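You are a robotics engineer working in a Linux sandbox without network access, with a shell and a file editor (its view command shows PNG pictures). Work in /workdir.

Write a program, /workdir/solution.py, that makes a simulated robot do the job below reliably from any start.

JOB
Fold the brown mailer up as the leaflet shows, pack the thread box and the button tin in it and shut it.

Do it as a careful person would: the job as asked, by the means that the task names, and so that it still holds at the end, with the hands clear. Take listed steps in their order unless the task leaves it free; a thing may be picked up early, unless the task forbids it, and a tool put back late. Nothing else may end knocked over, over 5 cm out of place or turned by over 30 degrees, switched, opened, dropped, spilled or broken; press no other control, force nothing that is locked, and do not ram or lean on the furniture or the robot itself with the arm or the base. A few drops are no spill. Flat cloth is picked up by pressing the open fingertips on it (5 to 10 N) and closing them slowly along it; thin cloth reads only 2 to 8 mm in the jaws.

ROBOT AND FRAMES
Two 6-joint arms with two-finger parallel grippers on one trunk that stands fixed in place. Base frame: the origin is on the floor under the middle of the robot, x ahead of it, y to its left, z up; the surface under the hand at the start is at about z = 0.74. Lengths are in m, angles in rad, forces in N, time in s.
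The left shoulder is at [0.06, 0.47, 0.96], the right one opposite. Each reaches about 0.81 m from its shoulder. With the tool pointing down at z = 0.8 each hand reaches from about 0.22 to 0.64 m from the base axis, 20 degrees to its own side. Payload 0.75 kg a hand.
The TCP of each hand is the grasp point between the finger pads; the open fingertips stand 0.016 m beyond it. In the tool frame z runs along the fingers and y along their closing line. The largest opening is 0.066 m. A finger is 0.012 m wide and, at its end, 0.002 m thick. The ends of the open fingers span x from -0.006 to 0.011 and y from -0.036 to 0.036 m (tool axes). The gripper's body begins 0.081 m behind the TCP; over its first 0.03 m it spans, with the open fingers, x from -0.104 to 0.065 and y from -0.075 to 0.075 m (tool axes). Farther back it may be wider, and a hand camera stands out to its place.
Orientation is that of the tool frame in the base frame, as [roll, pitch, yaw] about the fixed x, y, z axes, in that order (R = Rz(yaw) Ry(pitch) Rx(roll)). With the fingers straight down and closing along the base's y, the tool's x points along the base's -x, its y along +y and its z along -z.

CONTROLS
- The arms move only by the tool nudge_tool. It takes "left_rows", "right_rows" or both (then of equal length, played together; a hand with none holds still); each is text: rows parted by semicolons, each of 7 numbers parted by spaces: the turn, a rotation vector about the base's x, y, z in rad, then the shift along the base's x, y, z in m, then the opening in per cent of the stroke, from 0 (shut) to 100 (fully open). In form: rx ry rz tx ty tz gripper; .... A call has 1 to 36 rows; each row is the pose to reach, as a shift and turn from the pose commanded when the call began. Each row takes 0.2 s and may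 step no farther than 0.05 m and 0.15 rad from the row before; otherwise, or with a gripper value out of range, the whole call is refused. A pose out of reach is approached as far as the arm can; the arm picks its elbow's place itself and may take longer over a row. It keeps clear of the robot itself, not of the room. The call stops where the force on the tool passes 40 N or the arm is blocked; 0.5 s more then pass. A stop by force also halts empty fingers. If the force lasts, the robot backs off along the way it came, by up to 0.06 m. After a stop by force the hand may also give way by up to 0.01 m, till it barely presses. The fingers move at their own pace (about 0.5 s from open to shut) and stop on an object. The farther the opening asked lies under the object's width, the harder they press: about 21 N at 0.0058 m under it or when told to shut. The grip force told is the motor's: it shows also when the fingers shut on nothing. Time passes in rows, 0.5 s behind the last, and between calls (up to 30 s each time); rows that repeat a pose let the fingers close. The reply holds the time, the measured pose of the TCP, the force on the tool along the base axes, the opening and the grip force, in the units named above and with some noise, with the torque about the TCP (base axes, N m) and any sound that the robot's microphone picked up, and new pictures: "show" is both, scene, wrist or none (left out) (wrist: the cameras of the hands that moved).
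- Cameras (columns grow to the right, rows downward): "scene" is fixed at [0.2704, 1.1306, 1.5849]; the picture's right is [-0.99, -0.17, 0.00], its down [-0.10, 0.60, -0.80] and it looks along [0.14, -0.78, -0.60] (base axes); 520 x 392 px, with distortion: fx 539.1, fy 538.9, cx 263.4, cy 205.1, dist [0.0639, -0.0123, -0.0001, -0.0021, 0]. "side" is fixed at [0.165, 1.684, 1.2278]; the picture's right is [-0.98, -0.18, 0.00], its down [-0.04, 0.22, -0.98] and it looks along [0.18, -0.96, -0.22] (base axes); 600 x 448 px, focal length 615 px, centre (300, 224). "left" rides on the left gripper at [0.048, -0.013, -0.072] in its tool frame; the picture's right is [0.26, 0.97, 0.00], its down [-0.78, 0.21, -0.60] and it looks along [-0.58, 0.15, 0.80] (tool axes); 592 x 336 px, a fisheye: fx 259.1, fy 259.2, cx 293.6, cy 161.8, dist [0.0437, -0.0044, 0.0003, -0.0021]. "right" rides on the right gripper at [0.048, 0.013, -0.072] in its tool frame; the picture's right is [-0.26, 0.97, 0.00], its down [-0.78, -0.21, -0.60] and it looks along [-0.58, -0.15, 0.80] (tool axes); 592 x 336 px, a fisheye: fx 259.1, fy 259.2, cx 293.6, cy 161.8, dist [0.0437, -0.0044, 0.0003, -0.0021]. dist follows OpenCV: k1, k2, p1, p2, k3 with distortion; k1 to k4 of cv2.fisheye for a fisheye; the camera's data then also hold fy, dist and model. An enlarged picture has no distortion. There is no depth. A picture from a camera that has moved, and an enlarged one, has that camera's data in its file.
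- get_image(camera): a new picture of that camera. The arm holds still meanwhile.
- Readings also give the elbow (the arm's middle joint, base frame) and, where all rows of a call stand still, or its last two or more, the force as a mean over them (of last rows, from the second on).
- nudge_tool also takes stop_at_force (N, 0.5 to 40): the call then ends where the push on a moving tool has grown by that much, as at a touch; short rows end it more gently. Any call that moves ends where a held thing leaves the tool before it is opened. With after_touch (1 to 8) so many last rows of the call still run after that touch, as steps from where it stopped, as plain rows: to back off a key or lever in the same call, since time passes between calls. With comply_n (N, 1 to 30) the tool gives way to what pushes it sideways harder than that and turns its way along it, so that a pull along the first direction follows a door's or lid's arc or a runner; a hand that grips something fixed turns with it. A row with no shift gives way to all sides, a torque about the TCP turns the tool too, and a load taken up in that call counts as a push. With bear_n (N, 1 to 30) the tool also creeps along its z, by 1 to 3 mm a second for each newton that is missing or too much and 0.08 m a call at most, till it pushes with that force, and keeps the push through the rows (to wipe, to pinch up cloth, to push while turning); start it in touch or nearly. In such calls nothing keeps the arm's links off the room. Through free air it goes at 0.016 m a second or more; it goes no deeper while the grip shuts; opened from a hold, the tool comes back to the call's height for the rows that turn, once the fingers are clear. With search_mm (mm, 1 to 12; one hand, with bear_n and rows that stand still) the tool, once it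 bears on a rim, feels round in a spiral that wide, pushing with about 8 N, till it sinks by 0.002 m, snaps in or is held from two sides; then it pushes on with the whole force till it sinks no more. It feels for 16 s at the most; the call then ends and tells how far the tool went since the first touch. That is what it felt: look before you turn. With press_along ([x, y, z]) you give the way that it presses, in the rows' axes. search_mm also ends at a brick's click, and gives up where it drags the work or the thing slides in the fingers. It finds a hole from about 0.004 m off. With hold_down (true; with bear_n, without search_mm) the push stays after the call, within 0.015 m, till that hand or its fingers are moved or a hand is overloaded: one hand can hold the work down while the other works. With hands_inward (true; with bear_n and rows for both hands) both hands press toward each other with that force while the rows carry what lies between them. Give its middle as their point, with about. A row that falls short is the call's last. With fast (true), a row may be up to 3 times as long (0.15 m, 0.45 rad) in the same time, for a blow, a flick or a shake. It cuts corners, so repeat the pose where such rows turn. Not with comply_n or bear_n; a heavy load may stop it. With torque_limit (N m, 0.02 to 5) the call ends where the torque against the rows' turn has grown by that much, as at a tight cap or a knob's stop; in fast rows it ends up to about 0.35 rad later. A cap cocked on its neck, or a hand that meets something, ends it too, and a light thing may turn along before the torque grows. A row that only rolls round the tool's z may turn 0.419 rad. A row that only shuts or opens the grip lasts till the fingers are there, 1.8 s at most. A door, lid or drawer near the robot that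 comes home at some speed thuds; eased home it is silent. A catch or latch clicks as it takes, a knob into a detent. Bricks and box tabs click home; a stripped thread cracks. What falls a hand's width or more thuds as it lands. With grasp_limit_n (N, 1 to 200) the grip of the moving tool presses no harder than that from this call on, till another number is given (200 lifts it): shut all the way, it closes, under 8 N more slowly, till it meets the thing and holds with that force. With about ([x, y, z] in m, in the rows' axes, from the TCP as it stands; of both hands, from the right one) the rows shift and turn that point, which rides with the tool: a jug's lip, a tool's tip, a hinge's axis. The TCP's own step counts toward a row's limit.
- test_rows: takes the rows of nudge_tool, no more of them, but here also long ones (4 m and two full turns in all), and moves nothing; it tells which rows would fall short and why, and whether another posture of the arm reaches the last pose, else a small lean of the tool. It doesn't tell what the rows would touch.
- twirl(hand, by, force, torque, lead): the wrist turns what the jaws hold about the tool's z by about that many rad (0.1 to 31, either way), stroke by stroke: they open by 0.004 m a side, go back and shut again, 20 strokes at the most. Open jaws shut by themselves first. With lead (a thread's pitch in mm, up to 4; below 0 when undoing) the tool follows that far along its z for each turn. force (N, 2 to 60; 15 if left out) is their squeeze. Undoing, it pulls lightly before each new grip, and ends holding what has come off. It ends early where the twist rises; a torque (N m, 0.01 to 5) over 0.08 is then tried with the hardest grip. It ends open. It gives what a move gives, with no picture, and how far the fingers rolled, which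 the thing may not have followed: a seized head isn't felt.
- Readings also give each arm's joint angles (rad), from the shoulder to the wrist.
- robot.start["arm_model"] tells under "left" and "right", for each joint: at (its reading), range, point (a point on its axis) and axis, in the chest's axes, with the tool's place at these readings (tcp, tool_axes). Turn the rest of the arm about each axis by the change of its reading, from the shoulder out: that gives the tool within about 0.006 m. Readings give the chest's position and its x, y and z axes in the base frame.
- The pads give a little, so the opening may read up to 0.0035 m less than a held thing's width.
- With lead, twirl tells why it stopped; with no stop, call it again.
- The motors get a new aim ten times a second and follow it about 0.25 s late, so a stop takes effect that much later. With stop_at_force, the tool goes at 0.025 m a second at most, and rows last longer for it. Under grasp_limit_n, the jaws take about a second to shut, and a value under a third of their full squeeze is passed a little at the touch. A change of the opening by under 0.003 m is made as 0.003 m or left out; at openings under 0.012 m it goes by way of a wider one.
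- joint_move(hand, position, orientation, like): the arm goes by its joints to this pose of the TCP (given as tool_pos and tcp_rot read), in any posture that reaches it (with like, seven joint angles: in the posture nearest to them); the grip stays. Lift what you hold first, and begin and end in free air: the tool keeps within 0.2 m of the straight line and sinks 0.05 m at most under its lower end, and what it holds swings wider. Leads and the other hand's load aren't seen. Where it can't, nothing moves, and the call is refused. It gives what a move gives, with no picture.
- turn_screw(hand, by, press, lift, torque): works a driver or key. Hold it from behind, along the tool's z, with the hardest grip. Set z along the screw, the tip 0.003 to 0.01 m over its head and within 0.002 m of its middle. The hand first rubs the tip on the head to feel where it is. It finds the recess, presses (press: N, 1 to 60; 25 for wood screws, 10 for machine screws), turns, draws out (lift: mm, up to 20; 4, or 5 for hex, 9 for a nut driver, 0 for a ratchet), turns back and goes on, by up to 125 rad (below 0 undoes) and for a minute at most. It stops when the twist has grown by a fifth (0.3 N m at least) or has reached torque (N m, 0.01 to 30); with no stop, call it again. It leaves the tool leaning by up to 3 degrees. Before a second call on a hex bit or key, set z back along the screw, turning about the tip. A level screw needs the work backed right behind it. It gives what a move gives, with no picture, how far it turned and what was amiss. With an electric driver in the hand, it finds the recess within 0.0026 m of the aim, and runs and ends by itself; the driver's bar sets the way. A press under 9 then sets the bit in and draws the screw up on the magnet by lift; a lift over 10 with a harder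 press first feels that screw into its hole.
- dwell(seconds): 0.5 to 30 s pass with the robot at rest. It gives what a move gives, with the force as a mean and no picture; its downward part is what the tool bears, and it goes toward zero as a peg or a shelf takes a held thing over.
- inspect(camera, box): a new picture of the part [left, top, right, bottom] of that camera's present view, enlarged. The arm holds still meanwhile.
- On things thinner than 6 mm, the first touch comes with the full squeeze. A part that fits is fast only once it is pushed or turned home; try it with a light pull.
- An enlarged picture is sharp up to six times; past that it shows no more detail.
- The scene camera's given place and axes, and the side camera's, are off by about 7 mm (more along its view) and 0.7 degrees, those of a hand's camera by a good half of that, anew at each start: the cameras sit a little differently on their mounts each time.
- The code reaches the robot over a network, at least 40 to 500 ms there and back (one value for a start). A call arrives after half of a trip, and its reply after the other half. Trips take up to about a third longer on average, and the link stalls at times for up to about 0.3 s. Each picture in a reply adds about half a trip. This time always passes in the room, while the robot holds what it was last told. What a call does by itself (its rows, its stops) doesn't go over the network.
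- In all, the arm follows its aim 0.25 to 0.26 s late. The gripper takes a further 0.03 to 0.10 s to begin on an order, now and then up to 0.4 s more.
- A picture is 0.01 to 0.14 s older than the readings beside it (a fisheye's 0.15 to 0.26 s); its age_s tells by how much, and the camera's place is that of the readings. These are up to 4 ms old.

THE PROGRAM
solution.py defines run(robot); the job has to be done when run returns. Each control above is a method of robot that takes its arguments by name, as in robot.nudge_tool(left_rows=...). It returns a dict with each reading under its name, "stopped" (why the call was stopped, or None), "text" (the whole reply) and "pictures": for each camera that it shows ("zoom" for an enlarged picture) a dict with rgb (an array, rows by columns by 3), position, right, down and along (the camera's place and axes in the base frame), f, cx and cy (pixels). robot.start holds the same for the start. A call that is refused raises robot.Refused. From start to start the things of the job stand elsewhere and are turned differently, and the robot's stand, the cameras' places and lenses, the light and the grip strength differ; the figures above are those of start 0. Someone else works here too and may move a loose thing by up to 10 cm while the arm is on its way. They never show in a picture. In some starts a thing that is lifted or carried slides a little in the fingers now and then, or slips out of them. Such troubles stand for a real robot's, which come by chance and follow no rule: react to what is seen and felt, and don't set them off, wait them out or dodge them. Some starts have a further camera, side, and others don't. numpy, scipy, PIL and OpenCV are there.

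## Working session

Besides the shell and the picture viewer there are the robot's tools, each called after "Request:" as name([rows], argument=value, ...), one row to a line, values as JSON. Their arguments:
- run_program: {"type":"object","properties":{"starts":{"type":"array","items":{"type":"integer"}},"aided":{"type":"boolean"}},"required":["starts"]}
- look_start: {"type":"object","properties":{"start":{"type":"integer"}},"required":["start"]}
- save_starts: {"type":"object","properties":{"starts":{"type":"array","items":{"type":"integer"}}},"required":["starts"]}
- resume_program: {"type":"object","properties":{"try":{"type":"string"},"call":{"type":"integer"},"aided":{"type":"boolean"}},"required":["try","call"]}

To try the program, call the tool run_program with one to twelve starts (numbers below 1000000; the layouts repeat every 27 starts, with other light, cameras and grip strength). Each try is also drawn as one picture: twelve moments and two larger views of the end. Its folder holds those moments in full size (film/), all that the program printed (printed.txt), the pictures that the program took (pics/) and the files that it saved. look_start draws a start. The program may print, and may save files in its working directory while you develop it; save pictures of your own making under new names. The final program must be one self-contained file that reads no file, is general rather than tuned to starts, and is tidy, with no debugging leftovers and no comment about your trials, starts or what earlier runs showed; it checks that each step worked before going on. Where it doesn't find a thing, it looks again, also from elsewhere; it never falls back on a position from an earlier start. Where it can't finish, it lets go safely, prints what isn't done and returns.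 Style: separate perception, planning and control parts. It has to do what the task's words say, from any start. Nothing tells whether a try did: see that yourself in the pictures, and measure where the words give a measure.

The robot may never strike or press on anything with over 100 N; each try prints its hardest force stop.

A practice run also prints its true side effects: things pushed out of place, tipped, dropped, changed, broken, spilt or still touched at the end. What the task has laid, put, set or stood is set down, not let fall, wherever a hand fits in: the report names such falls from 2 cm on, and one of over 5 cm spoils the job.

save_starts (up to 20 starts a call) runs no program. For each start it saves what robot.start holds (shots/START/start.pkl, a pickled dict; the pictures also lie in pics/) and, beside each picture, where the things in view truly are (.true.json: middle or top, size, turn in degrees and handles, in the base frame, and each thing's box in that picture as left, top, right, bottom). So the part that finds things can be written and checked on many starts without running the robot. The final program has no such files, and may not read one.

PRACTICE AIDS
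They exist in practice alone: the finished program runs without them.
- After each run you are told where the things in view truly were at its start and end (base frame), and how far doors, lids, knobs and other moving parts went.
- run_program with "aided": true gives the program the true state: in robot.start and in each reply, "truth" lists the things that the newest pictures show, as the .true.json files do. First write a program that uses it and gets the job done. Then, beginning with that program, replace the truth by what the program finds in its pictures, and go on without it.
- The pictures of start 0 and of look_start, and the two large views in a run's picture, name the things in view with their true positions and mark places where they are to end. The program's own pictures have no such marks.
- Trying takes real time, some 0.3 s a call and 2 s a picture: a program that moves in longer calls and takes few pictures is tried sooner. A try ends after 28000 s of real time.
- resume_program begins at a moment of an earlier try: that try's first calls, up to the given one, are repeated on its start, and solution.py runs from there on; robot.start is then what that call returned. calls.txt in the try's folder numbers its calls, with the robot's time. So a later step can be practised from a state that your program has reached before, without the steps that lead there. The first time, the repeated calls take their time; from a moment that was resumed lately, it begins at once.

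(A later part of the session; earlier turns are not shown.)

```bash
    return ('(%.0f %.0f %.0f y%.0f t%.0f) '%(*np.array(m['centre'])*1000,m['yaw']+90,m['tilt']) if m else '(?) ')+' '.join('%s=%.0f'%(sh(n),a) for n,a in angles_of(T).items() if (only is None and abs(a)>2) or (only and only(n,a)))
def snap(job,cams=('side','scene'),half=.17,at=(0,0,.05),tag=''):
    c0=job.arms.robot.calls
    for c in cams:
        if c in job.cams: zoom(job,c,half,at)
    say('  S[%d]'%job.arms.robot.calls,tag,line(fresh(job,c0)))
def jpeg(a): return cv2.imencode('.png',np.asarray(a,np.uint8))[1].tobytes()
look0=Arms.look
def look(self,name):
    raw={}; P=Picture.__init__
    def init(s,data,frame=None): raw.update(data); P(s,data,frame)
    Picture.__init__=init
    try: p=look0(self,name)
    finally: Picture.__init__=P
    p.raw=dict(raw,rgb=jpeg(raw['rgb']),name=name); return p
Arms.look=look
def record(job,pictures,kind,changed,T):
    sp=job.arms.robot
    sp.obs.append(dict(call=sp.calls,kind=kind,changed=changed,step=job.at,frame=job.mailer.frame.copy(),angles=dict(job.mailer.angles),truth=T,holder=job.holder and job.holder.side,
        pics=[(p.raw,p.frame) for p in pictures],hands={k:(h.joints.copy(),h.width,h.offsets) for k,h in job.arms.hands.items()}))
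def true_measure(job,pictures,changed):
    sp=job.arms.robot; c0=sp.calls-2*len(pictures)-1; M=job.mailer
    c0=min([e['call'] for e in sp.log if e['fn']=='get_image'][-len(pictures):])-1
    zoom(job,'scene'); T=fresh(job,c0)
    if 'brown mailer' not in T and 'side' in job.cams: zoom(job,'side'); T=fresh(job,c0)
    record(job,pictures,'mailer',changed,T)
    say(' O[%d]'%sp.calls,line(T,lambda n,a:abs(a-M.angles[n])>2 or n in changed))
    m=T.get('brown mailer')
    if m: M.frame=flat_pose(*m['centre'][:2],np.radians(m['yaw']+90),M.frame[2,3])
    elif 'lid' in T and T['lid']['now']>80: pass
    M.angles.update(angles_of(T))
def true_find(job,good):
    sp=job.arms.robot; c0=sp.calls; p=job.arms.look('right'); sp.get_image(camera='scene'); T=fresh(job,c0); record(job,[p],'good',good.name,T)
    t=sp.truth.get(good.name)
    good.frame=flat_pose(*t['centre'][:2],np.radians(t['yaw']),t['centre'][2]-good.size[2]/2)
    say(' G[%d]'%sp.calls,good.name,'' if good.name in T else 'stale',np.array(t['centre'])*1000,t['yaw'],t['tilt'],job.place_in_mailer(good))
if not hasattr(Job,'measure') or TRUE: Job.measure=true_measure
if not hasattr(Job,'find') or TRUE: Job.find=true_find
def go(job,last=99):
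    if job.places is None: job.survey(); job.observe()
    for k,s in enumerate(job.steps()):
        if job.at<=k<=last:
            job.at=k; checkpoint(job,'%02d'%k); say('#%d [%d] t%.0f %s'%(k,job.arms.robot.calls,job.arms.robot.t,s[0])); job.carry_out(*s); job.at=k+1
def run(robot):
    job=begin(robot); out='DONE'
    try: experiment(job)
    except Exception as e: out='FAILURE %r %s'%(e,[(f.name,f.lineno) for f in traceback.extract_tb(e.__traceback__)][2:]); say(out)
    checkpoint(job,'end'); pickle.dump(job.arms.robot.log,open('log.pkl','wb')); pickle.dump(job.arms.robot.obs,open('obs.pkl','wb'))
    open('say.txt','w').write('\n'.join(LOG)+'\n'); print('step',job.at,out[:200])
E
sed -i 's/^import cv2$/from functools import partial\n\nimport cv2/' src/a_geometry.py
cat > build.py <<'E'
import sys,glob,zlib,base64,pickle
# build.py final | build.py exp.py [checkpoint.pkl] [-t (truth in place of perception)]
true='-t' in sys.argv; a=[x for x in sys.argv if x!='-t']
src=''.join(open(f).read() for f in sorted(glob.glob('src/*.py')))
if a[1]!='final':
    st=''
    if len(a)>2:
        b=open(a[2],'rb').read(); st=base64.b64encode(zlib.compress(b)).decode(); print('resume at call',pickle.loads(b)[0])
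    src+='\nTRUE=%r\nSTATE=%r\n'%(true,st)+open('dev.py').read()+open(a[1]).read()
compile(src,'solution.py','exec')
open('solution.py','w').write(src.rstrip()+'\n')
E
sed -i "s/^STATE=''/STATE=''; TRUE=False/" load.py
cat > dry.py <<'E'
# dry.py layouts... [-f] [-v]: kinematic dry run of the whole job with ideal outcomes; prints tight joint margins and close approaches
from sim import *
import sys, inspect as I
EXPECT={'prise_front':{'front':20},'fold_front':{'front':82},'lift_back':{'back':48},'fold_back':{'back':80},'nudge_back':{'back':83},'fold_tuck':{'tuck':62},'shut_lid':{'lid':90,'tuck':90}}
def wrapskill(n):
    f=getattr(Skills,n)
    def g(s,hand,*a):
        r=f(s,hand,*a); A=s.mailer.angles; A.update(EXPECT.get(n,{})); d=hand.side
        if n=='raise_side': A.update({d+' outer':48,d+' top':3,d+' inner':5})
        if n=='fold_wing': A[d+' wing']=88
        if n=='stroke_side' and (d=='left' or '-e' not in sys.argv): s.arms.clicks+=1
        if n=='stroke_side': A['back']=89
        if n=='put_in': a[0].frame=s.mailer.frame@pose(position=(0,-.022,0))
        if n=='push_left': JOB.goods[0].frame=s.mailer.frame@pose(position=(0,.044,0))
        return r
    setattr(Skills,n,g)
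for n in [*EXPECT,'raise_side','fold_wing','stroke_side','put_in','push_left']: wrapskill(n)
class Fake:
    calls=0; Refused=Exception; t=0
    def __init__(s,st): s.start=st
    def rep(s):
        r={'stopped':None,'text':''}
        for k,h in JOB.arms.hands.items():
            w=h.grip*OPENING/100
            if w==0 and len([f for f in I.stack(0) if f.function=='pick_up']): w=[f for f in I.stack(0) if f.function=='pick_up'][0].frame.f_locals['good'].size[1]
            r[k+'_joint angles']=np.insert(h.aim,2,0); r[k+'_gripper_width']=max(w,.002); r[k+'_ft_force']=[0,0,0]; r[k+'_grip_force']=0
        return r
    def __getattr__(s,n): return lambda **kw: s.rep()
Arms.look=lambda s,n:None; Job.measure=lambda *a:None; Job.find=lambda *a:None
play0=Arms.play; T=[0]; SEEN={}
def play(self,paths,grips=None,**kw):
    st=[f for f in I.stack(0)[1:] if f.function not in('move','set_grip','press','settle','follow','pinch','touch_down','slip_under','g')]
    tr=st[0].function=='travel'; where=[f for f in st if f.function!='travel'][0]; M=JOB.mailer
    for h,p in paths.items():
        o=self.other(h); m=min(h.kinematics.margin(q) for q in p); T[0]+=.2*len(p)+.8
        sub=p[::max(1,len(p)//5)]+p[-1:]; c={}; g=99
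        if '-c' in sys.argv:
            g=min(hand_gap((h.side,h.tip_at(q),h.grip*.66),(o.side,o.goal,o.grip*.66)) for q in sub)
            for q in sub:
                for k,d in contacts(h.side,h.tip_at(q),h.grip*.66,M.frame,M.angles,4).items():
                    if k[0][0]!='f' or '-f' in sys.argv or tr: c[k]=min(d,c.get(k,99))
        if m<.1 or g<15 or c: print(' ',JOB.at,where.function,where.lineno,'T' if tr else '',h.side,'margin %.2f gap %.0f'%(m,g),fmt(c))
    play0(self,paths,grips,**kw)
Arms.play=play
for n in [int(a) for a in sys.argv[1:] if a[0]!='-']:
    t=shot_truth(n); JOB=job=Job(Fake(shot(n))); m=t['brown mailer']; job.mailer.frame=place(*m['centre'][:2],m['yaw']+90); job.places=work_places(job.mailer.frame); T[0]=0
    for g in job.goods: x=t[g.name]; g.frame=flat_pose(*x['centre'][:2],np.radians(x['yaw']),.744)
    for h in job.arms.hands.values(): h.aim=h.joints=h.joints_for(rest_pose(h)); h.command=h.kinematics.forward(h.aim)
    try:
        job.at=-1; job.observe()
        for job.at,s in enumerate(job.steps()): job.carry_out(*s)
        print(n,'done %.0f s'%T[0])
    except Failure as e:
        import traceback; print(n,'FAILURE step',job.at,e,[(f.name,f.lineno) for f in traceback.extract_tb(e.__traceback__)][2:])
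E
time python3 dry.py 20 -c -e
```

```text
  1 prise_front 1021  left margin 0.51 gap 11 
  1 prise_front 1022  left margin 0.44 gap 9 
  1 prise_front 1024  left margin 0.46 gap 10 
  1 prise_front 1026  left margin 0.56 gap 2 
  2 fold_front 1036  left margin 0.36 gap 2 
  2 fold_front 1039  left margin 0.58 gap 1 
  5 fold_back 1063  left margin 0.29 gap 71 rail/LW:-1
  5 fold_back 1067  left margin 0.40 gap 80 rail/lid:1 rail/tuck:-1 rail/LW:-1
  6 fold_ear 1099  left margin 0.65 gap 174 cam/LW:0
  6 fold_ear 1101  left margin 0.66 gap 178 cam/LW:4
  8 fold_ear 1099  right margin 0.14 gap 101 d405/RW:2
  12 nudge_back 1078 T right margin 0.63 gap 152 f+/RI:2
  12 nudge_back 1079  right margin 0.51 gap 114 cam/RI:-1
  12 nudge_back 1080  right margin 0.52 gap 102 cam/RI:-1
  12 nudge_back 1081  right margin 0.53 gap 102 cam/RI:-1
  12 nudge_back 1082  right margin 0.51 gap 119 cam/RI:-1
  12 roll_side 1127  right margin 0.31 gap 13 
  12 roll_side 1130  right margin 0.26 gap 35 rail/RI:-1
  14 roll_side 1130  left margin 0.46 gap 39 rail/LI:-1
  21 shut_lid 1268  left margin 0.66 gap 86 rail/tuck:0
  21 shut_lid 1269  left margin 0.74 gap 89 rail/tuck:2
  21 shut_lid 1272  left margin 0.76 gap 74 rail/tuck:-1
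20 done 608 s
real	1m14.808s
user	1m14.794s
sys	0m0.092s
```

```bash
cd /workdir; ls; wc -l src/*.py *.py
```

```text
a1.txt
a2.txt
an1.py
an2.py
an3.py
att.py
blank.py
build.py
cal1.pkl
dev.py
dry.py
e1.py
e2.py
exp.py
exp_back.py
exp_pack.py
fing.py
geo.py
kin.py
lay.py
lg.py
lg2.py
lib0.py
load.py
old
pics
runs
sheet.py
shots
sim.py
solution.py
src
start0
t.py
tools.py
trk.py
v
    94 src/a_geometry.py
   239 src/b_models.py
   193 src/c_perception.py
   133 src/d_planning.py
   233 src/e_control.py
   381 src/f_skills.py
   210 src/g_job.py
    20 an1.py
    27 an2.py
    19 an3.py
    38 att.py
    56 blank.py
    11 build.py
   114 dev.py
    54 dry.py
    43 e1.py
    21 e2.py
     6 exp.py
    24 exp_back.py
    23 exp_pack.py
    53 fing.py
    21 geo.py
    25 kin.py
    19 lay.py
     9 lg.py
    10 lg2.py
    35 lib0.py
    11 load.py
     6 sheet.py
    47 sim.py
  1375 solution.py
    10 t.py
    26 tools.py
     9 trk.py
  3595 total
```

```bash
cd /workdir; cat src/g_job.py
```

```text
# ---------------------------------------------------------------- the job

class Job:
    def __init__(self, robot):
        self.arms = Arms(robot)
        self.mailer = Mailer(None)
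        self.skills = Skills(self.arms, self.mailer)
        self.goods = [Good("thread box", (80, 46, 18), False), Good("button tin", (53, 53, 17), True)]
        self.places, self.holder, self.hold_kind = None, None, None

    # Looking

    def survey(self):
        """Find the blank, and calibrate arms and cameras on it."""
        arms, mailer = self.arms, self.mailer
        pictures = [Picture(arms.robot.start["pictures"][name]) for name in ("scene", "left", "right")]
        mailer.frame, _ = search_blank(pictures, (0.35, 0.1), 0.25, np.radians(np.arange(-60, 61, 4)))
        for hand, picture in zip(arms.hands.values(), pictures[1:]):
            hand.seen_mount, hand.mount_weight = find_mount(picture, hand.mount)
            hand.mount = hand.seen_mount
            arms.anchor(hand)
        arms.play({hand: hand.swing([hand.joints_for(rest_pose(hand))]) for hand in arms.hands.values()})
        views = []
        for hand in arms.hands.values():
            for tip in survey_poses(hand, mailer.frame):
                self.skills.travel(hand, tip)
                picture = arms.look(hand.side)
                yaw = rotvec(mailer.frame[:3, :3])[2]
                near, _ = search_blank([picture], mailer.frame[:2, 3], 0.05, yaw + np.radians(np.arange(-9, 10, 3)))
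                fit = fit_blank(picture, near)
                if fit is not None:
                    views.append((hand.side, hand.joints.copy(), 0, *fit))
            self.skills.travel(hand, rest_pose(hand))
        (mailer.frame,), misses = calibrate(arms.hands, views, [mailer.frame])
        print(len(views), mailer.frame[:3, 3] * 1000, np.degrees(rotvec(mailer.frame[:3, :3])), misses)
        self.places = work_places(mailer.frame)

    def observe(self, *changed, hands=None):
        """Bring the free hands to their watching poses and measure the mailer anew."""
        pictures = []
        for hand in hands or [hand for hand in self.arms.hands.values() if hand is not self.holder]:
            self.skills.travel(hand, watch_pose(hand, self.mailer), 66)
            pictures.append(self.arms.look(hand.side))
        self.measure(pictures, changed)

    # Holding

    def release(self):
        if self.holder is not None:
            hand, self.holder = self.holder, None
            self.skills.let_go(hand)

    def hold(self, hand, kind):
        """Have the mailer held by this hand in this way."""
        if (self.holder, self.hold_kind) == (hand, kind):
            return
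        if self.holder is not None:
            self.release()
            self.observe("front")
        getattr(self.skills, f"hold_{kind}")(hand)
        self.holder, self.hold_kind = hand, kind
        self.observe()

    # Steps

    def drag_blank(self):
        self.skills.drag(self.arms.left, self.places[0])
        self.observe()

    def prise_front(self):
        self.hold(self.arms.right, "flat")
        self.skills.prise_front(self.arms.left)
        self.observe("front")

    def fold_front(self):
        self.hold(self.arms.right, "flat")
        self.skills.fold_front(self.arms.left)
        self.observe("front")

    def slide_to(self, place):
        self.hold(self.arms.left, "front")
        self.skills.slide(self.arms.left, place)
        self.observe()

    def lift_back(self):
        left, right = self.arms.left, self.arms.right
        self.hold(right, "front")
        self.skills.slide(right, self.places[1])
        self.skills.slip_under_lid(left)
        self.release()
        self.skills.hold_flat(right)
        self.holder, self.hold_kind = right, "flat"
        self.skills.lift_back(left)
        self.observe("back", "front")

    def fold_back(self):
        self.hold(self.arms.right, "flat")
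        self.skills.fold_back(self.arms.left)
        self.observe("back")

    def fold_ear(self, hand, end):
        self.hold(self.arms.other(hand), "flat" if hand.side == "left" else "front")
        self.skills.fold_ear(hand, end)
        self.observe(f"{hand.side} {end} ear", end)

    def raise_side(self, hand):
        self.hold(self.arms.other(hand), "front")
        self.skills.raise_side(hand)
        self.observe(f"{hand.side} outer", "back")

    def roll_side(self, hand):
        arms, skills, other = self.arms, self.skills, self.arms.other(hand)
        self.hold(other, "front")
        if self.mailer.angles["back"] < 86:
            skills.nudge_back(hand)
            self.observe("back")
        clicks = arms.clicks
        skills.roll_side(hand)
        if arms.clicks == clicks:
            skills.stroke_side(hand)
        if arms.clicks == clicks:
            self.release()
            skills.press_back_ear(other)
            self.holder, self.hold_kind = other, "ear"
        if arms.clicks == clicks:
            skills.stroke_side(hand)
        skills.let_go(hand)
        self.observe(f"{hand.side} outer", "back")

    def pack(self, good):
        hand = self.arms.right
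        if self.holder is not None:
            self.release()
            self.observe()
        self.find(good)
        grasp = self.skills.hover(hand, good)
        self.find(good)
        if self.skills.pick_up(hand, good, grasp):
            self.skills.put_in(hand, good)
        self.observe()
        self.find(good)

    def make_room(self):
        self.skills.push_left(self.arms.right)
        self.observe()
        self.find(self.goods[0])

    def fold_wing(self, hand):
        self.hold(self.arms.other(hand), "side")
        self.skills.fold_wing(hand)
        self.observe(f"{hand.side} wing")

    def fold_tuck(self):
        self.hold(self.arms.left, "side")
        self.skills.fold_tuck(self.arms.right)
        self.observe("tuck")

    def shut_lid(self):
        self.release()
        self.observe()
        self.skills.shut_lid(self.arms.left)
        self.observe("lid", "tuck")

    def place_in_mailer(self, good):
        return np.full(3, np.inf) if good.frame is None else apply(inverse(self.mailer.frame), good.frame[:3, 3]) / MM

    def is_packed(self, good):
        return (np.abs(self.place_in_mailer(good)) < (35, 62, 8)).all()

    def steps(self):
        """The job in the leaflet's order: what each step is for, how it is done, and how to tell that it is."""
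        left, right, (box, tin) = self.arms.left, self.arms.right, self.goods

        def folded(name, least):
            return lambda: self.mailer.angles[name] > least

        def placed(index, distance, degrees):
            return lambda: lies_at(self.mailer, self.places[index], distance, degrees)

        return [
            ("bring the blank within reach", self.drag_blank, placed(0, 0.015, 6)),
            ("prise the front wall up", self.prise_front, folded("front", 10)),
            ("fold the front wall", self.fold_front, folded("front", 72)),
            ("bring the mailer nearer", partial(self.slide_to, self.places[1]), placed(1, 0.025, 8)),
            ("lift the back wall", self.lift_back, folded("back", 30)),
            ("fold the back wall", self.fold_back, folded("back", 70)),
            *((f"fold the {hand.side} {end} ear in", partial(self.fold_ear, hand, end), folded(f"{hand.side} {end} ear", 55))
              for hand in (left, right) for end in ("back", "front")),
            ("raise the right side", partial(self.raise_side, right), folded("right outer", 30)),
            ("bring the mailer to the middle", partial(self.slide_to, self.places[2]), placed(2, 0.01, 4)),
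            ("roll the right side in", partial(self.roll_side, right), folded("right outer", 80)),
            ("raise the left side", partial(self.raise_side, left), folded("left outer", 30)),
            ("roll the left side in", partial(self.roll_side, left), folded("left outer", 80)),
            ("pack the thread box", partial(self.pack, box), partial(self.is_packed, box)),
            ("make room for the button tin", self.make_room, lambda: self.place_in_mailer(box)[1] > 35),
            ("pack the button tin", partial(self.pack, tin), partial(self.is_packed, tin)),
            ("fold the left wing in", partial(self.fold_wing, left), folded("left wing", 78)),
            ("fold the tuck flap in", self.fold_tuck, folded("tuck", 45)),
            ("fold the right wing in", partial(self.fold_wing, right), folded("right wing", 78)),
            ("shut the lid", self.shut_lid, folded("lid", 85)),
        ]

    def carry_out(self, purpose, step, done):
        for _ in range(3):
            if done():
                return
            step()
        if not done():
            raise Failure(f"could not {purpose}")
```

```bash
cd /workdir; cat src/f_skills.py
```

```text
# ---------------------------------------------------------------- control: the moves on the mailer
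# Points are in mm and attitudes in degrees, in the mailer's frame.

class Skills:
    def __init__(self, arms, mailer):
        self.arms, self.mailer = arms, mailer

    def travel(self, hand, tip, width=None):
        if width is not None:
            hand.grip = 100 * width * MM / OPENING
        self.arms.travel(hand, tip, self.mailer)

    def follow(self, hand, stops, **options):
        """Go through pairs of a pose and an opening in mm."""
        self.arms.move(hand, *(tip for tip, _ in stops), widths=[width * MM for _, width in stops], **options)

    # Holding the mailer

    def touch_down(self, hand, hold, width, force):
        """Bear on the flat card with both fingertips; `hold` is a spot, a lean and a spin."""
        high, over, down = way_down(self.mailer, hold)
        self.travel(hand, high, width)
        self.arms.move(hand, over)
        self.arms.settle(hand)
        self.arms.move(hand, down, speed=0.02)
        self.arms.press(hand, force)

    def pinch(self, hand, tip, force):
        """Come down over a wall and take it by its faces."""
        self.travel(hand, drawn_back(tip, 0.045), 32)
        self.arms.settle(hand)
        self.arms.move(hand, tip, speed=0.06)
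        self.arms.set_grip(hand, 0, grasp_limit_n=force)

    def hold_flat(self, hand):
        self.touch_down(hand, ((-10, -120), (0, -42), 88), 0, 13)

    def hold_front(self, hand):
        """Take the front wall, set it upright and bear down on it."""
        mailer, side = self.mailer, SIDES[hand.side]

        def grasp(angle):
            wall = mailer.moved_with("front", {"front": 90}, {"front": angle})
            return wall.tool((-51.5, 28 * side, 42), (0, 38 if side > 0 else -45), -90 * side)

        self.pinch(hand, grasp(mailer.angles["front"]), 15)
        self.arms.move(hand, grasp(90), speed=0.03)
        self.arms.press(hand, 10)
        mailer.angles["front"] = 90

    def hold_side(self, hand):
        """Take a finished side wall and bear down on it; the left hand stays clear of the folded wing."""
        u, lean, spin = (-22, 35, 0) if hand.side == "left" else (0, 17, 180)
        self.pinch(hand, self.mailer.tool((u, 84 * SIDES[hand.side], 44), (-lean, 0), spin), FULL_GRIP)
        self.arms.press(hand, 12)

    def let_go(self, hand):
        """Stop bearing down, open the fingers if they hold anything, and draw back."""
        arms = self.arms
        hand.push = np.zeros(3)
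        if hand.goal[2, 3] < TABLE_Z + 10 * MM:
            arms.move(hand, shifted(hand.goal, 15 * MM * UP), speed=0.04)
        else:
            arms.play({hand: [hand.aim]})
            arms.set_grip(hand, max(hand.width, 0.026))
        arms.move(hand, drawn_back(hand.goal, 0.055))

    def drag(self, hand, target):
        """Slide the flat blank along the table under both fingertips."""
        arms, mailer = self.arms, self.mailer
        self.touch_down(hand, drag_hold(hand, mailer, target), 30, 11)
        end = target @ inverse(mailer.frame) @ hand.goal
        way = (end - hand.goal)[:3, 3]
        hand.push += 4.5 * way / max(np.linalg.norm(way), 0.02)
        arms.move(hand, end, speed=0.05)
        mailer.frame = target
        self.let_go(hand)

    def slide(self, hand, target):
        """Slide the mailer to a place by the wall that the hand pinches."""
        arms, mailer = self.arms, self.mailer
        hand.push = np.zeros(3)
        arms.move(hand, target @ inverse(mailer.frame) @ hand.goal, speed=0.05)
        arms.settle(hand)
        arms.press(hand, 10)
        mailer.frame = target

    def slip_under(self, hand, way):
        """The other hand lifts the mailer by its front wall while this one slips a finger under the card."""
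        arms, holder = self.arms, self.arms.other(hand)
        self.travel(hand, way[0], 66)
        held, holder.push = holder.goal, np.zeros(3)
        roll = self.mailer.frame[:3, 0] * SIDES[hand.side] * np.radians(3.5)
        arms.move(holder, shifted(turn_about(held[:3, 3], roll) @ held, 18 * MM * UP), speed=0.03)
        arms.move(hand, *way[1:], speed=0.05)
        arms.move(holder, held, speed=0.03)
        arms.press(holder, 10)

    # Front and back wall

    def prise_front(self, hand):
        """Raise the flat front wall by its notch: one finger closes on the edge there, the other
        bears on the floor behind the crease, and the hand turns about that one."""
        arms, mailer = self.arms, self.mailer
        near, far = -1, 1

        def tool(finger, spot, turn):
            return mailer.tool(spot, (turn, 0), -90, finger * hand.width / 2 / MM)

        def height(finger):
            return apply(inverse(mailer.frame) @ hand.tip, [0, finger * hand.width / 2, 0])[2] / MM

        self.travel(hand, mailer.tool((-75.5, 0, 50), (-4, 0), -90), 66)
        arms.move(hand, tool(near, (-108.5, 0, 6.5), -4), speed=0.06)
        arms.settle(hand)
        arms.move(hand, tool(near, (-108.5, 0, -3.5), -4), speed=0.02)
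        lean, pivot = -2.4, np.array([-42.5, 0, height(near) + 3])
        for _ in range(4):
            hand.aim = hand.joints_for(tool(far, pivot, lean))
            arms.press(hand, 13, far, 2.5 * mailer.frame[:3, 0])
            pivot[2] = height(far)
            step = pivot[2] - height(near)
            if 2.3 < step < 3.3:
                break
            lean -= np.degrees((2.9 - step) * MM / OPENING)
        arms.set_grip(hand, 44 * MM, grasp_limit_n=5)
        for rock in (0.7, 0):
            arms.play({hand: [hand.joints_for(tool(far, pivot, lean + rock))] * 2})
        arms.move(hand, tool(far, pivot, lean + 8), speed=0.015)
        arms.move(hand, tool(far, pivot, 40), speed=0.025)
        hand.push = np.zeros(3)
        arms.move(hand, tool(far, pivot + (-4, 0, 15), 40), speed=0.06)
        hand.grip = 100.0
        arms.move(hand, tool(far, pivot + (-12, 0, 55), 0))

    def fold_front(self, hand):
        """Sweep the front wall over, far past the right angle at which it is to rest, and hold it till the crease sets."""
        def fingers(*way):
            return [self.mailer.tool((u, -35, z), (0, 12), -90, -33.3) for u, z in way]

        self.travel(hand, *fingers((-118, 60)), 66)
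        self.arms.move(hand, *fingers((-118, 20)))
        self.arms.settle(hand)
        self.arms.move(hand, *fingers((-118, 6), (-108, 8), (-98, 22), (-85, 34), (-72, 42), (-55, 47), (-36, 45),
                                      (-23, 36), (-13, 23)), speed=0.04)
        self.arms.wait(8)
        self.arms.move(hand, *fingers((-30, 42), (-55, 50), (-70, 55)), speed=0.05)
        self.arms.move(hand, *fingers((-70, 100)))

    def slip_under_lid(self, hand):
        self.slip_under(hand, [self.mailer.tool((150, v, z), (0, 55), 0, 33.3)
                               for v, z in ((155, 45), (142, 3), (112, 1), (84, 0))])

    def lift_back(self, hand):
        """With a finger under the lid, raise it and the back wall half way."""
        def finger(angle, v, lean, spin):
            return self.mailer.tool(behind_back_wall(angle, 93, v, 2.5), lean, spin, 33.3)

        way = [finger(*stop) for stop in ((5, 70, (0, 55), 0), (15, 58, (0, 55), -5), (30, 55, (0, 55), -20),
                                          (50, 55, (0, 55), -40), (70, 55, (0, 55), -60), (85, 58, (8, 52), -78))]
        self.arms.move(hand, *way, speed=0.05)
        self.arms.wait(4)
        self.arms.move(hand, way[4], way[3], finger(28, 55, (0, 55), -25), finger(28, 150, (0, 55), -25))

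    def fold_back(self, hand):
        """Push the raised back wall over by the lid, and hold it till the crease sets."""
        def fingers(*way):
            return [self.mailer.tool(behind_back_wall(angle, radius, v, 4), lean, spin) for angle, radius, v, lean, spin in way]

        self.travel(hand, *fingers((25, 95, 150, (20, 55), -60)), 0)
        self.arms.move(hand, *fingers((25, 95, 50, (20, 55), -60), (55, 95, 50, (20, 55), -60), (75, 95, 50, (25, 50), -70),
                                      (92, 93, 50, (28, 40), -80), (105, 90, 50, (25, 25), -90), (122, 87, 50, (15, 18), -90),
                                      (135, 84, 50, (8, 15), -90), (152, 82, 50, (0, 10), -90)), speed=0.09)
        self.arms.wait(9)
        self.arms.move(hand, *fingers((135, 84, 50, (8, 15), -90), (105, 85, 50, (25, 25), -90), (80, 85, 50, (35, 35), -90),
                                      (65, 85, 50, (35, 40), -90), (65, 85, 150, (25, 35), -90)))

    def nudge_back(self, hand):
        """Straddle a flat wing and push the back wall upright by the lid; let it come back gently."""
        mailer, side = self.mailer, SIDES[hand.side]
        behind = 68 + 110 * np.tan(np.radians(90 - mailer.angles["back"]))

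        def finger(u, v):
            return mailer.tool((u, v * side, 100), (0, 60 * side), -90 * side, 33 * side)

        self.travel(hand, finger(behind, 150), 66)
        self.arms.move(hand, finger(behind, 66))
        self.arms.move(hand, finger(45, 66), speed=0.04)
        self.arms.move(hand, finger(75, 66), speed=0.02)
        self.arms.move(hand, finger(90, 70), finger(90, 150))

    # Ears and sides

    def fold_ear(self, hand, end):
        """Push an ear round with the shut fingers, far past the right angle at which it is to rest."""
        arms, mailer, side = self.arms, self.mailer, SIDES[hand.side]
        name, sense = f"{hand.side} {end} ear", 1 if end == "back" else -1
        lean, spin = EAR_ATTITUDES[name]

        def beside(angle, radius=35, gap=3):
            ear = panel_frames({**mailer.angles, name: angle})[name]
            return mailer.tool(apply(ear, np.array([sense * 73.5, side * (84.8 + radius), -gap]) * MM) / MM, lean, spin)

        self.travel(hand, beside(0, 75, 25), 0)
        arms.move(hand, beside(0, 40, 22))
        arms.settle(hand)
        arms.move(hand, *map(beside, (0, 30, 60, 90, 120, 140, 158)), speed=0.06)
        arms.wait(3)
        arms.move(hand, beside(140), beside(115), beside(85), beside(75, 38, 10), speed=0.08)
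        mailer.angles[name] = 90
        arms.move(hand, drawn_back(hand.goal, 0.06))

    def raise_side(self, hand):
        """Slip one open finger under a side and swing it upright."""
        side = SIDES[hand.side]

        def fingers(*way):
            return [self.mailer.tool((-12, side * (88.2 + radius * np.cos(np.radians(angle))), radius * np.sin(np.radians(angle))),
                                     (0, 42 * side), 0, 33.3 * side) for radius, angle in way]

        self.slip_under(hand, fingers((150, 16), (138, 6), (126, 5), (113, 4)))
        self.arms.move(hand, *fingers((105, 15), (98, 30), (95, 50), (92, 75), (88, 96)), speed=0.08)
        self.arms.wait(3)
        self.arms.move(hand, *fingers((92, 80), (110, 55), (150, 40)))

    def roll_side(self, hand):
        """Push a raised side over its ears, straddle it and squeeze its two walls together."""
        side = SIDES[hand.side]

        def finger(v, z, width, spin=0, lean=0):
            return self.mailer.tool((-12, side * v, z), (-8, lean * side), (spin - 180) * side, side * width / 2), width

        self.travel(hand, *finger(200, 72, 66, 20))
        self.follow(hand, [finger(130, 85, 66, 12), finger(90, 92, 66, 5), finger(66, 97, 66), finger(54, 94, 66)], speed=0.07)
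        self.follow(hand, [finger(44, 78, 64), finger(42, 61, 56), finger(45, 45, 47), finger(54, 31, 38)], speed=0.04)
        self.follow(hand, [finger(60, 20, 31), finger(65, 11, 25, 0, -4)], speed=0.03)
        hand.grip = 0.0
        self.arms.move(hand, finger(80, 11.5, 9.5, 0, 3)[0], speed=0.012, grasp_limit_n=FULL_GRIP)
        self.mailer.angles.update({f"{hand.side} {panel}": 90 for panel in ("outer", "top", "inner")})

    def stroke_side(self, hand):
        """Stroke a rolled side downward under a light grip, which draws its tab into the slot."""
        arms, side = self.arms, SIDES[hand.side]
        high, low = (self.mailer.tool((-10, side * 85, z), (-8, 0), -180 * side) for z in (32, 21))
        hand.push = np.zeros(3)
        arms.set_grip(hand, 0.014)
        arms.move(hand, high, speed=0.05)
        arms.set_grip(hand, 0, grasp_limit_n=14)
        hand.push = -16 * UP
        arms.move(hand, low, speed=0.01)

    def press_back_ear(self, hand):
        """Take a back ear and bear down on it, which draws the back wall upright."""
        mailer, side = self.mailer, SIDES[hand.side]

        def grasp(angle):
            return mailer.moved_with("back", {"back": 90}, {"back": angle}).tool((20, 84.8 * side, 28), (-32, 0), -180 * side)

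        self.pinch(hand, grasp(mailer.angles["back"]), FULL_GRIP)
        hand.push = -12 * UP
        self.arms.move(hand, grasp(93), speed=0.01)

    # Goods

    def hover(self, hand, good):
        """Bring the open hand over a good; returns the pose in which to grasp it."""
        grasp = choose_grasp(hand, good)
        self.travel(hand, shifted(grasp, 0.07 * UP), 66)
        return grasp

    def pick_up(self, hand, good, grasp):
        """Returns whether the good is in the fingers."""
        arms = self.arms
        arms.move(hand, shifted(grasp, 0.02 * UP))
        arms.settle(hand)
        arms.move(hand, grasp, speed=0.05)
        arms.set_grip(hand, good.size[1] + 4 * MM)
        arms.set_grip(hand, 0, grasp_limit_n=10)
        if not good.fills(hand.width):
            arms.set_grip(hand, OPENING)
        else:
            hand.load = apply(inverse(grasp) @ good.frame, good.corners())
        arms.move(hand, shifted(grasp, 0.08 * UP))
        return good.fills(hand.width)

    def put_in(self, hand, good):
        """Set the held good down on the mailer's floor, right of its middle."""
        arms = self.arms

        def over(rise, u=0):
            return self.mailer.tool((u, -22, 8.5 + rise), (-17, -3), 180)

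        self.travel(hand, over(90, -22))
        arms.move(hand, over(70))
        arms.settle(hand)
        arms.move(hand, over(10), speed=0.07)
        arms.settle(hand)
        arms.move(hand, over(-2), speed=0.02)
        arms.set_grip(hand, good.size[1] + 6 * MM)
        hand.load = np.zeros((0, 3))
        arms.move(hand, over(65))

    def push_left(self, hand):
        """Make room for the second good: the opening fingers slide the first one to the left."""
        def spot(v, z, roll):
            return self.mailer.tool((0, v, z), (-17, -roll), 180)

        self.travel(hand, spot(-52, 72, 0), 0)
        self.arms.move(hand, spot(-52, 9, 0))
        self.follow(hand, [(spot(-17, 9, 4), 66)], speed=0.025, grasp_limit_n=FULL_GRIP)
        self.follow(hand, [(spot(-22, 15, 4), 55), (spot(-22, 85, 6), 55)])

    # Lid

    def fold_wing(self, hand):
        """Sweep a wing round with one finger, then squeeze it toward the lid with both.
        The finger leads the wing by as much as arm, lid and box give way."""
        side = SIDES[hand.side]

        def fingers(*way):
            stops = []
            for angle, radius, lead, width in way:
                sine, cosine = np.sin(np.radians(angle)), np.cos(np.radians(angle))
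                spot = (51.5 - radius * sine - lead * cosine, side * (76.8 + radius * cosine - lead * sine), 114)
                stops.append((self.mailer.tool(spot, (0, 60 * side), -90 * side, -side * width / 2), width))
            return stops

        self.travel(hand, *fingers((0, 85, -20, 50))[0])
        self.follow(hand, fingers((0, 43, -16, 50)))
        self.arms.settle(hand)
        self.follow(hand, fingers((0, 43, 0, 50), (25, 43, 9, 50), (50, 43, 12, 54), (75, 42, 12, 54), (100, 40, 10, 46)),
                    speed=0.04, grasp_limit_n=FULL_GRIP)
        self.follow(hand, fingers((125, 37, 5, 33), (150, 35, 0, 21)), speed=0.025)
        self.arms.wait(8)
        self.follow(hand, fingers((125, 36, -3, 38), (100, 38, -3, 48), (75, 42, -6, 50), (45, 75, -3, 50)), speed=0.06)

    def fold_tuck(self, hand):
        """Pinch the tuck flap from the side and turn it about its crease."""
        arms, mailer = self.arms, self.mailer

        def grasp(angle):
            tuck = mailer.moved_with("tuck", {"back": 90}, {**mailer.angles, "tuck": angle})
            return tuck.tool((51.5, -55, 189), (0, -88), -90)

        now = mailer.angles["tuck"]
        self.pinch(hand, grasp(now), FULL_GRIP)
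        if hand.width > 0.5 * MM:
            arms.move(hand, *map(grasp, np.linspace(now, 110, 6)[1:]), speed=0.06)
            arms.wait(4)
            arms.move(hand, grasp(85), grasp(65), speed=0.08)
        arms.set_grip(hand, 0.03)
        arms.move(hand, drawn_back(hand.goal, 0.065))

    def shut_lid(self, hand):
        """Take lid and tuck flap across their corner, lead the flap in behind the front wall and press the lid down."""
        arms, mailer = self.arms, self.mailer

        def spots(lid, tuck, radius=30):
            frames = panel_frames({"back": 90, "lid": lid, "tuck": tuck})
            return [apply(frames[name], np.array([210.2 + r, 15, -1.5]) * MM) / MM for name, r in (("tuck", radius), ("lid", -radius))]

        def on_tuck(lid, tuck, width, rise=0):
            return mailer.tool(spots(lid, tuck, 32)[0] + rise * UP, (15, 10), -90, -width / 2), width

        def on_both(lid, tuck):
            front, rear = spots(lid, tuck)
            return mailer.tool((front + rear) / 2, (90 - lid - tuck / 2, 0), -90), np.linalg.norm(front - rear)

        def on_lid(lid, lean, width, rise=0):
            return mailer.tool(spots(lid, 90)[1] + rise * UP, (-lean, 0), -90, width / 2), width

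        self.travel(hand, *on_tuck(0, 60, 66, 30))
        arms.settle(hand)
        self.follow(hand, [on_tuck(0, 65, 66), on_tuck(6, 90, 60), on_tuck(14, 104, 48), on_both(22, 114)], speed=0.035)
        self.follow(hand, [on_both(35, 120), on_both(50, 120), on_both(60, 120), on_both(68, 118)], speed=0.035)
        self.follow(hand, [on_lid(72, 28, 50), on_lid(80, 15, 66), on_lid(92, 5, 66)], speed=0.03)
        arms.press(hand, 6, 1)
        arms.wait(8)
        hand.push = np.zeros(3)
        self.follow(hand, [on_lid(90, 5, 66, 60)], speed=0.04)
```

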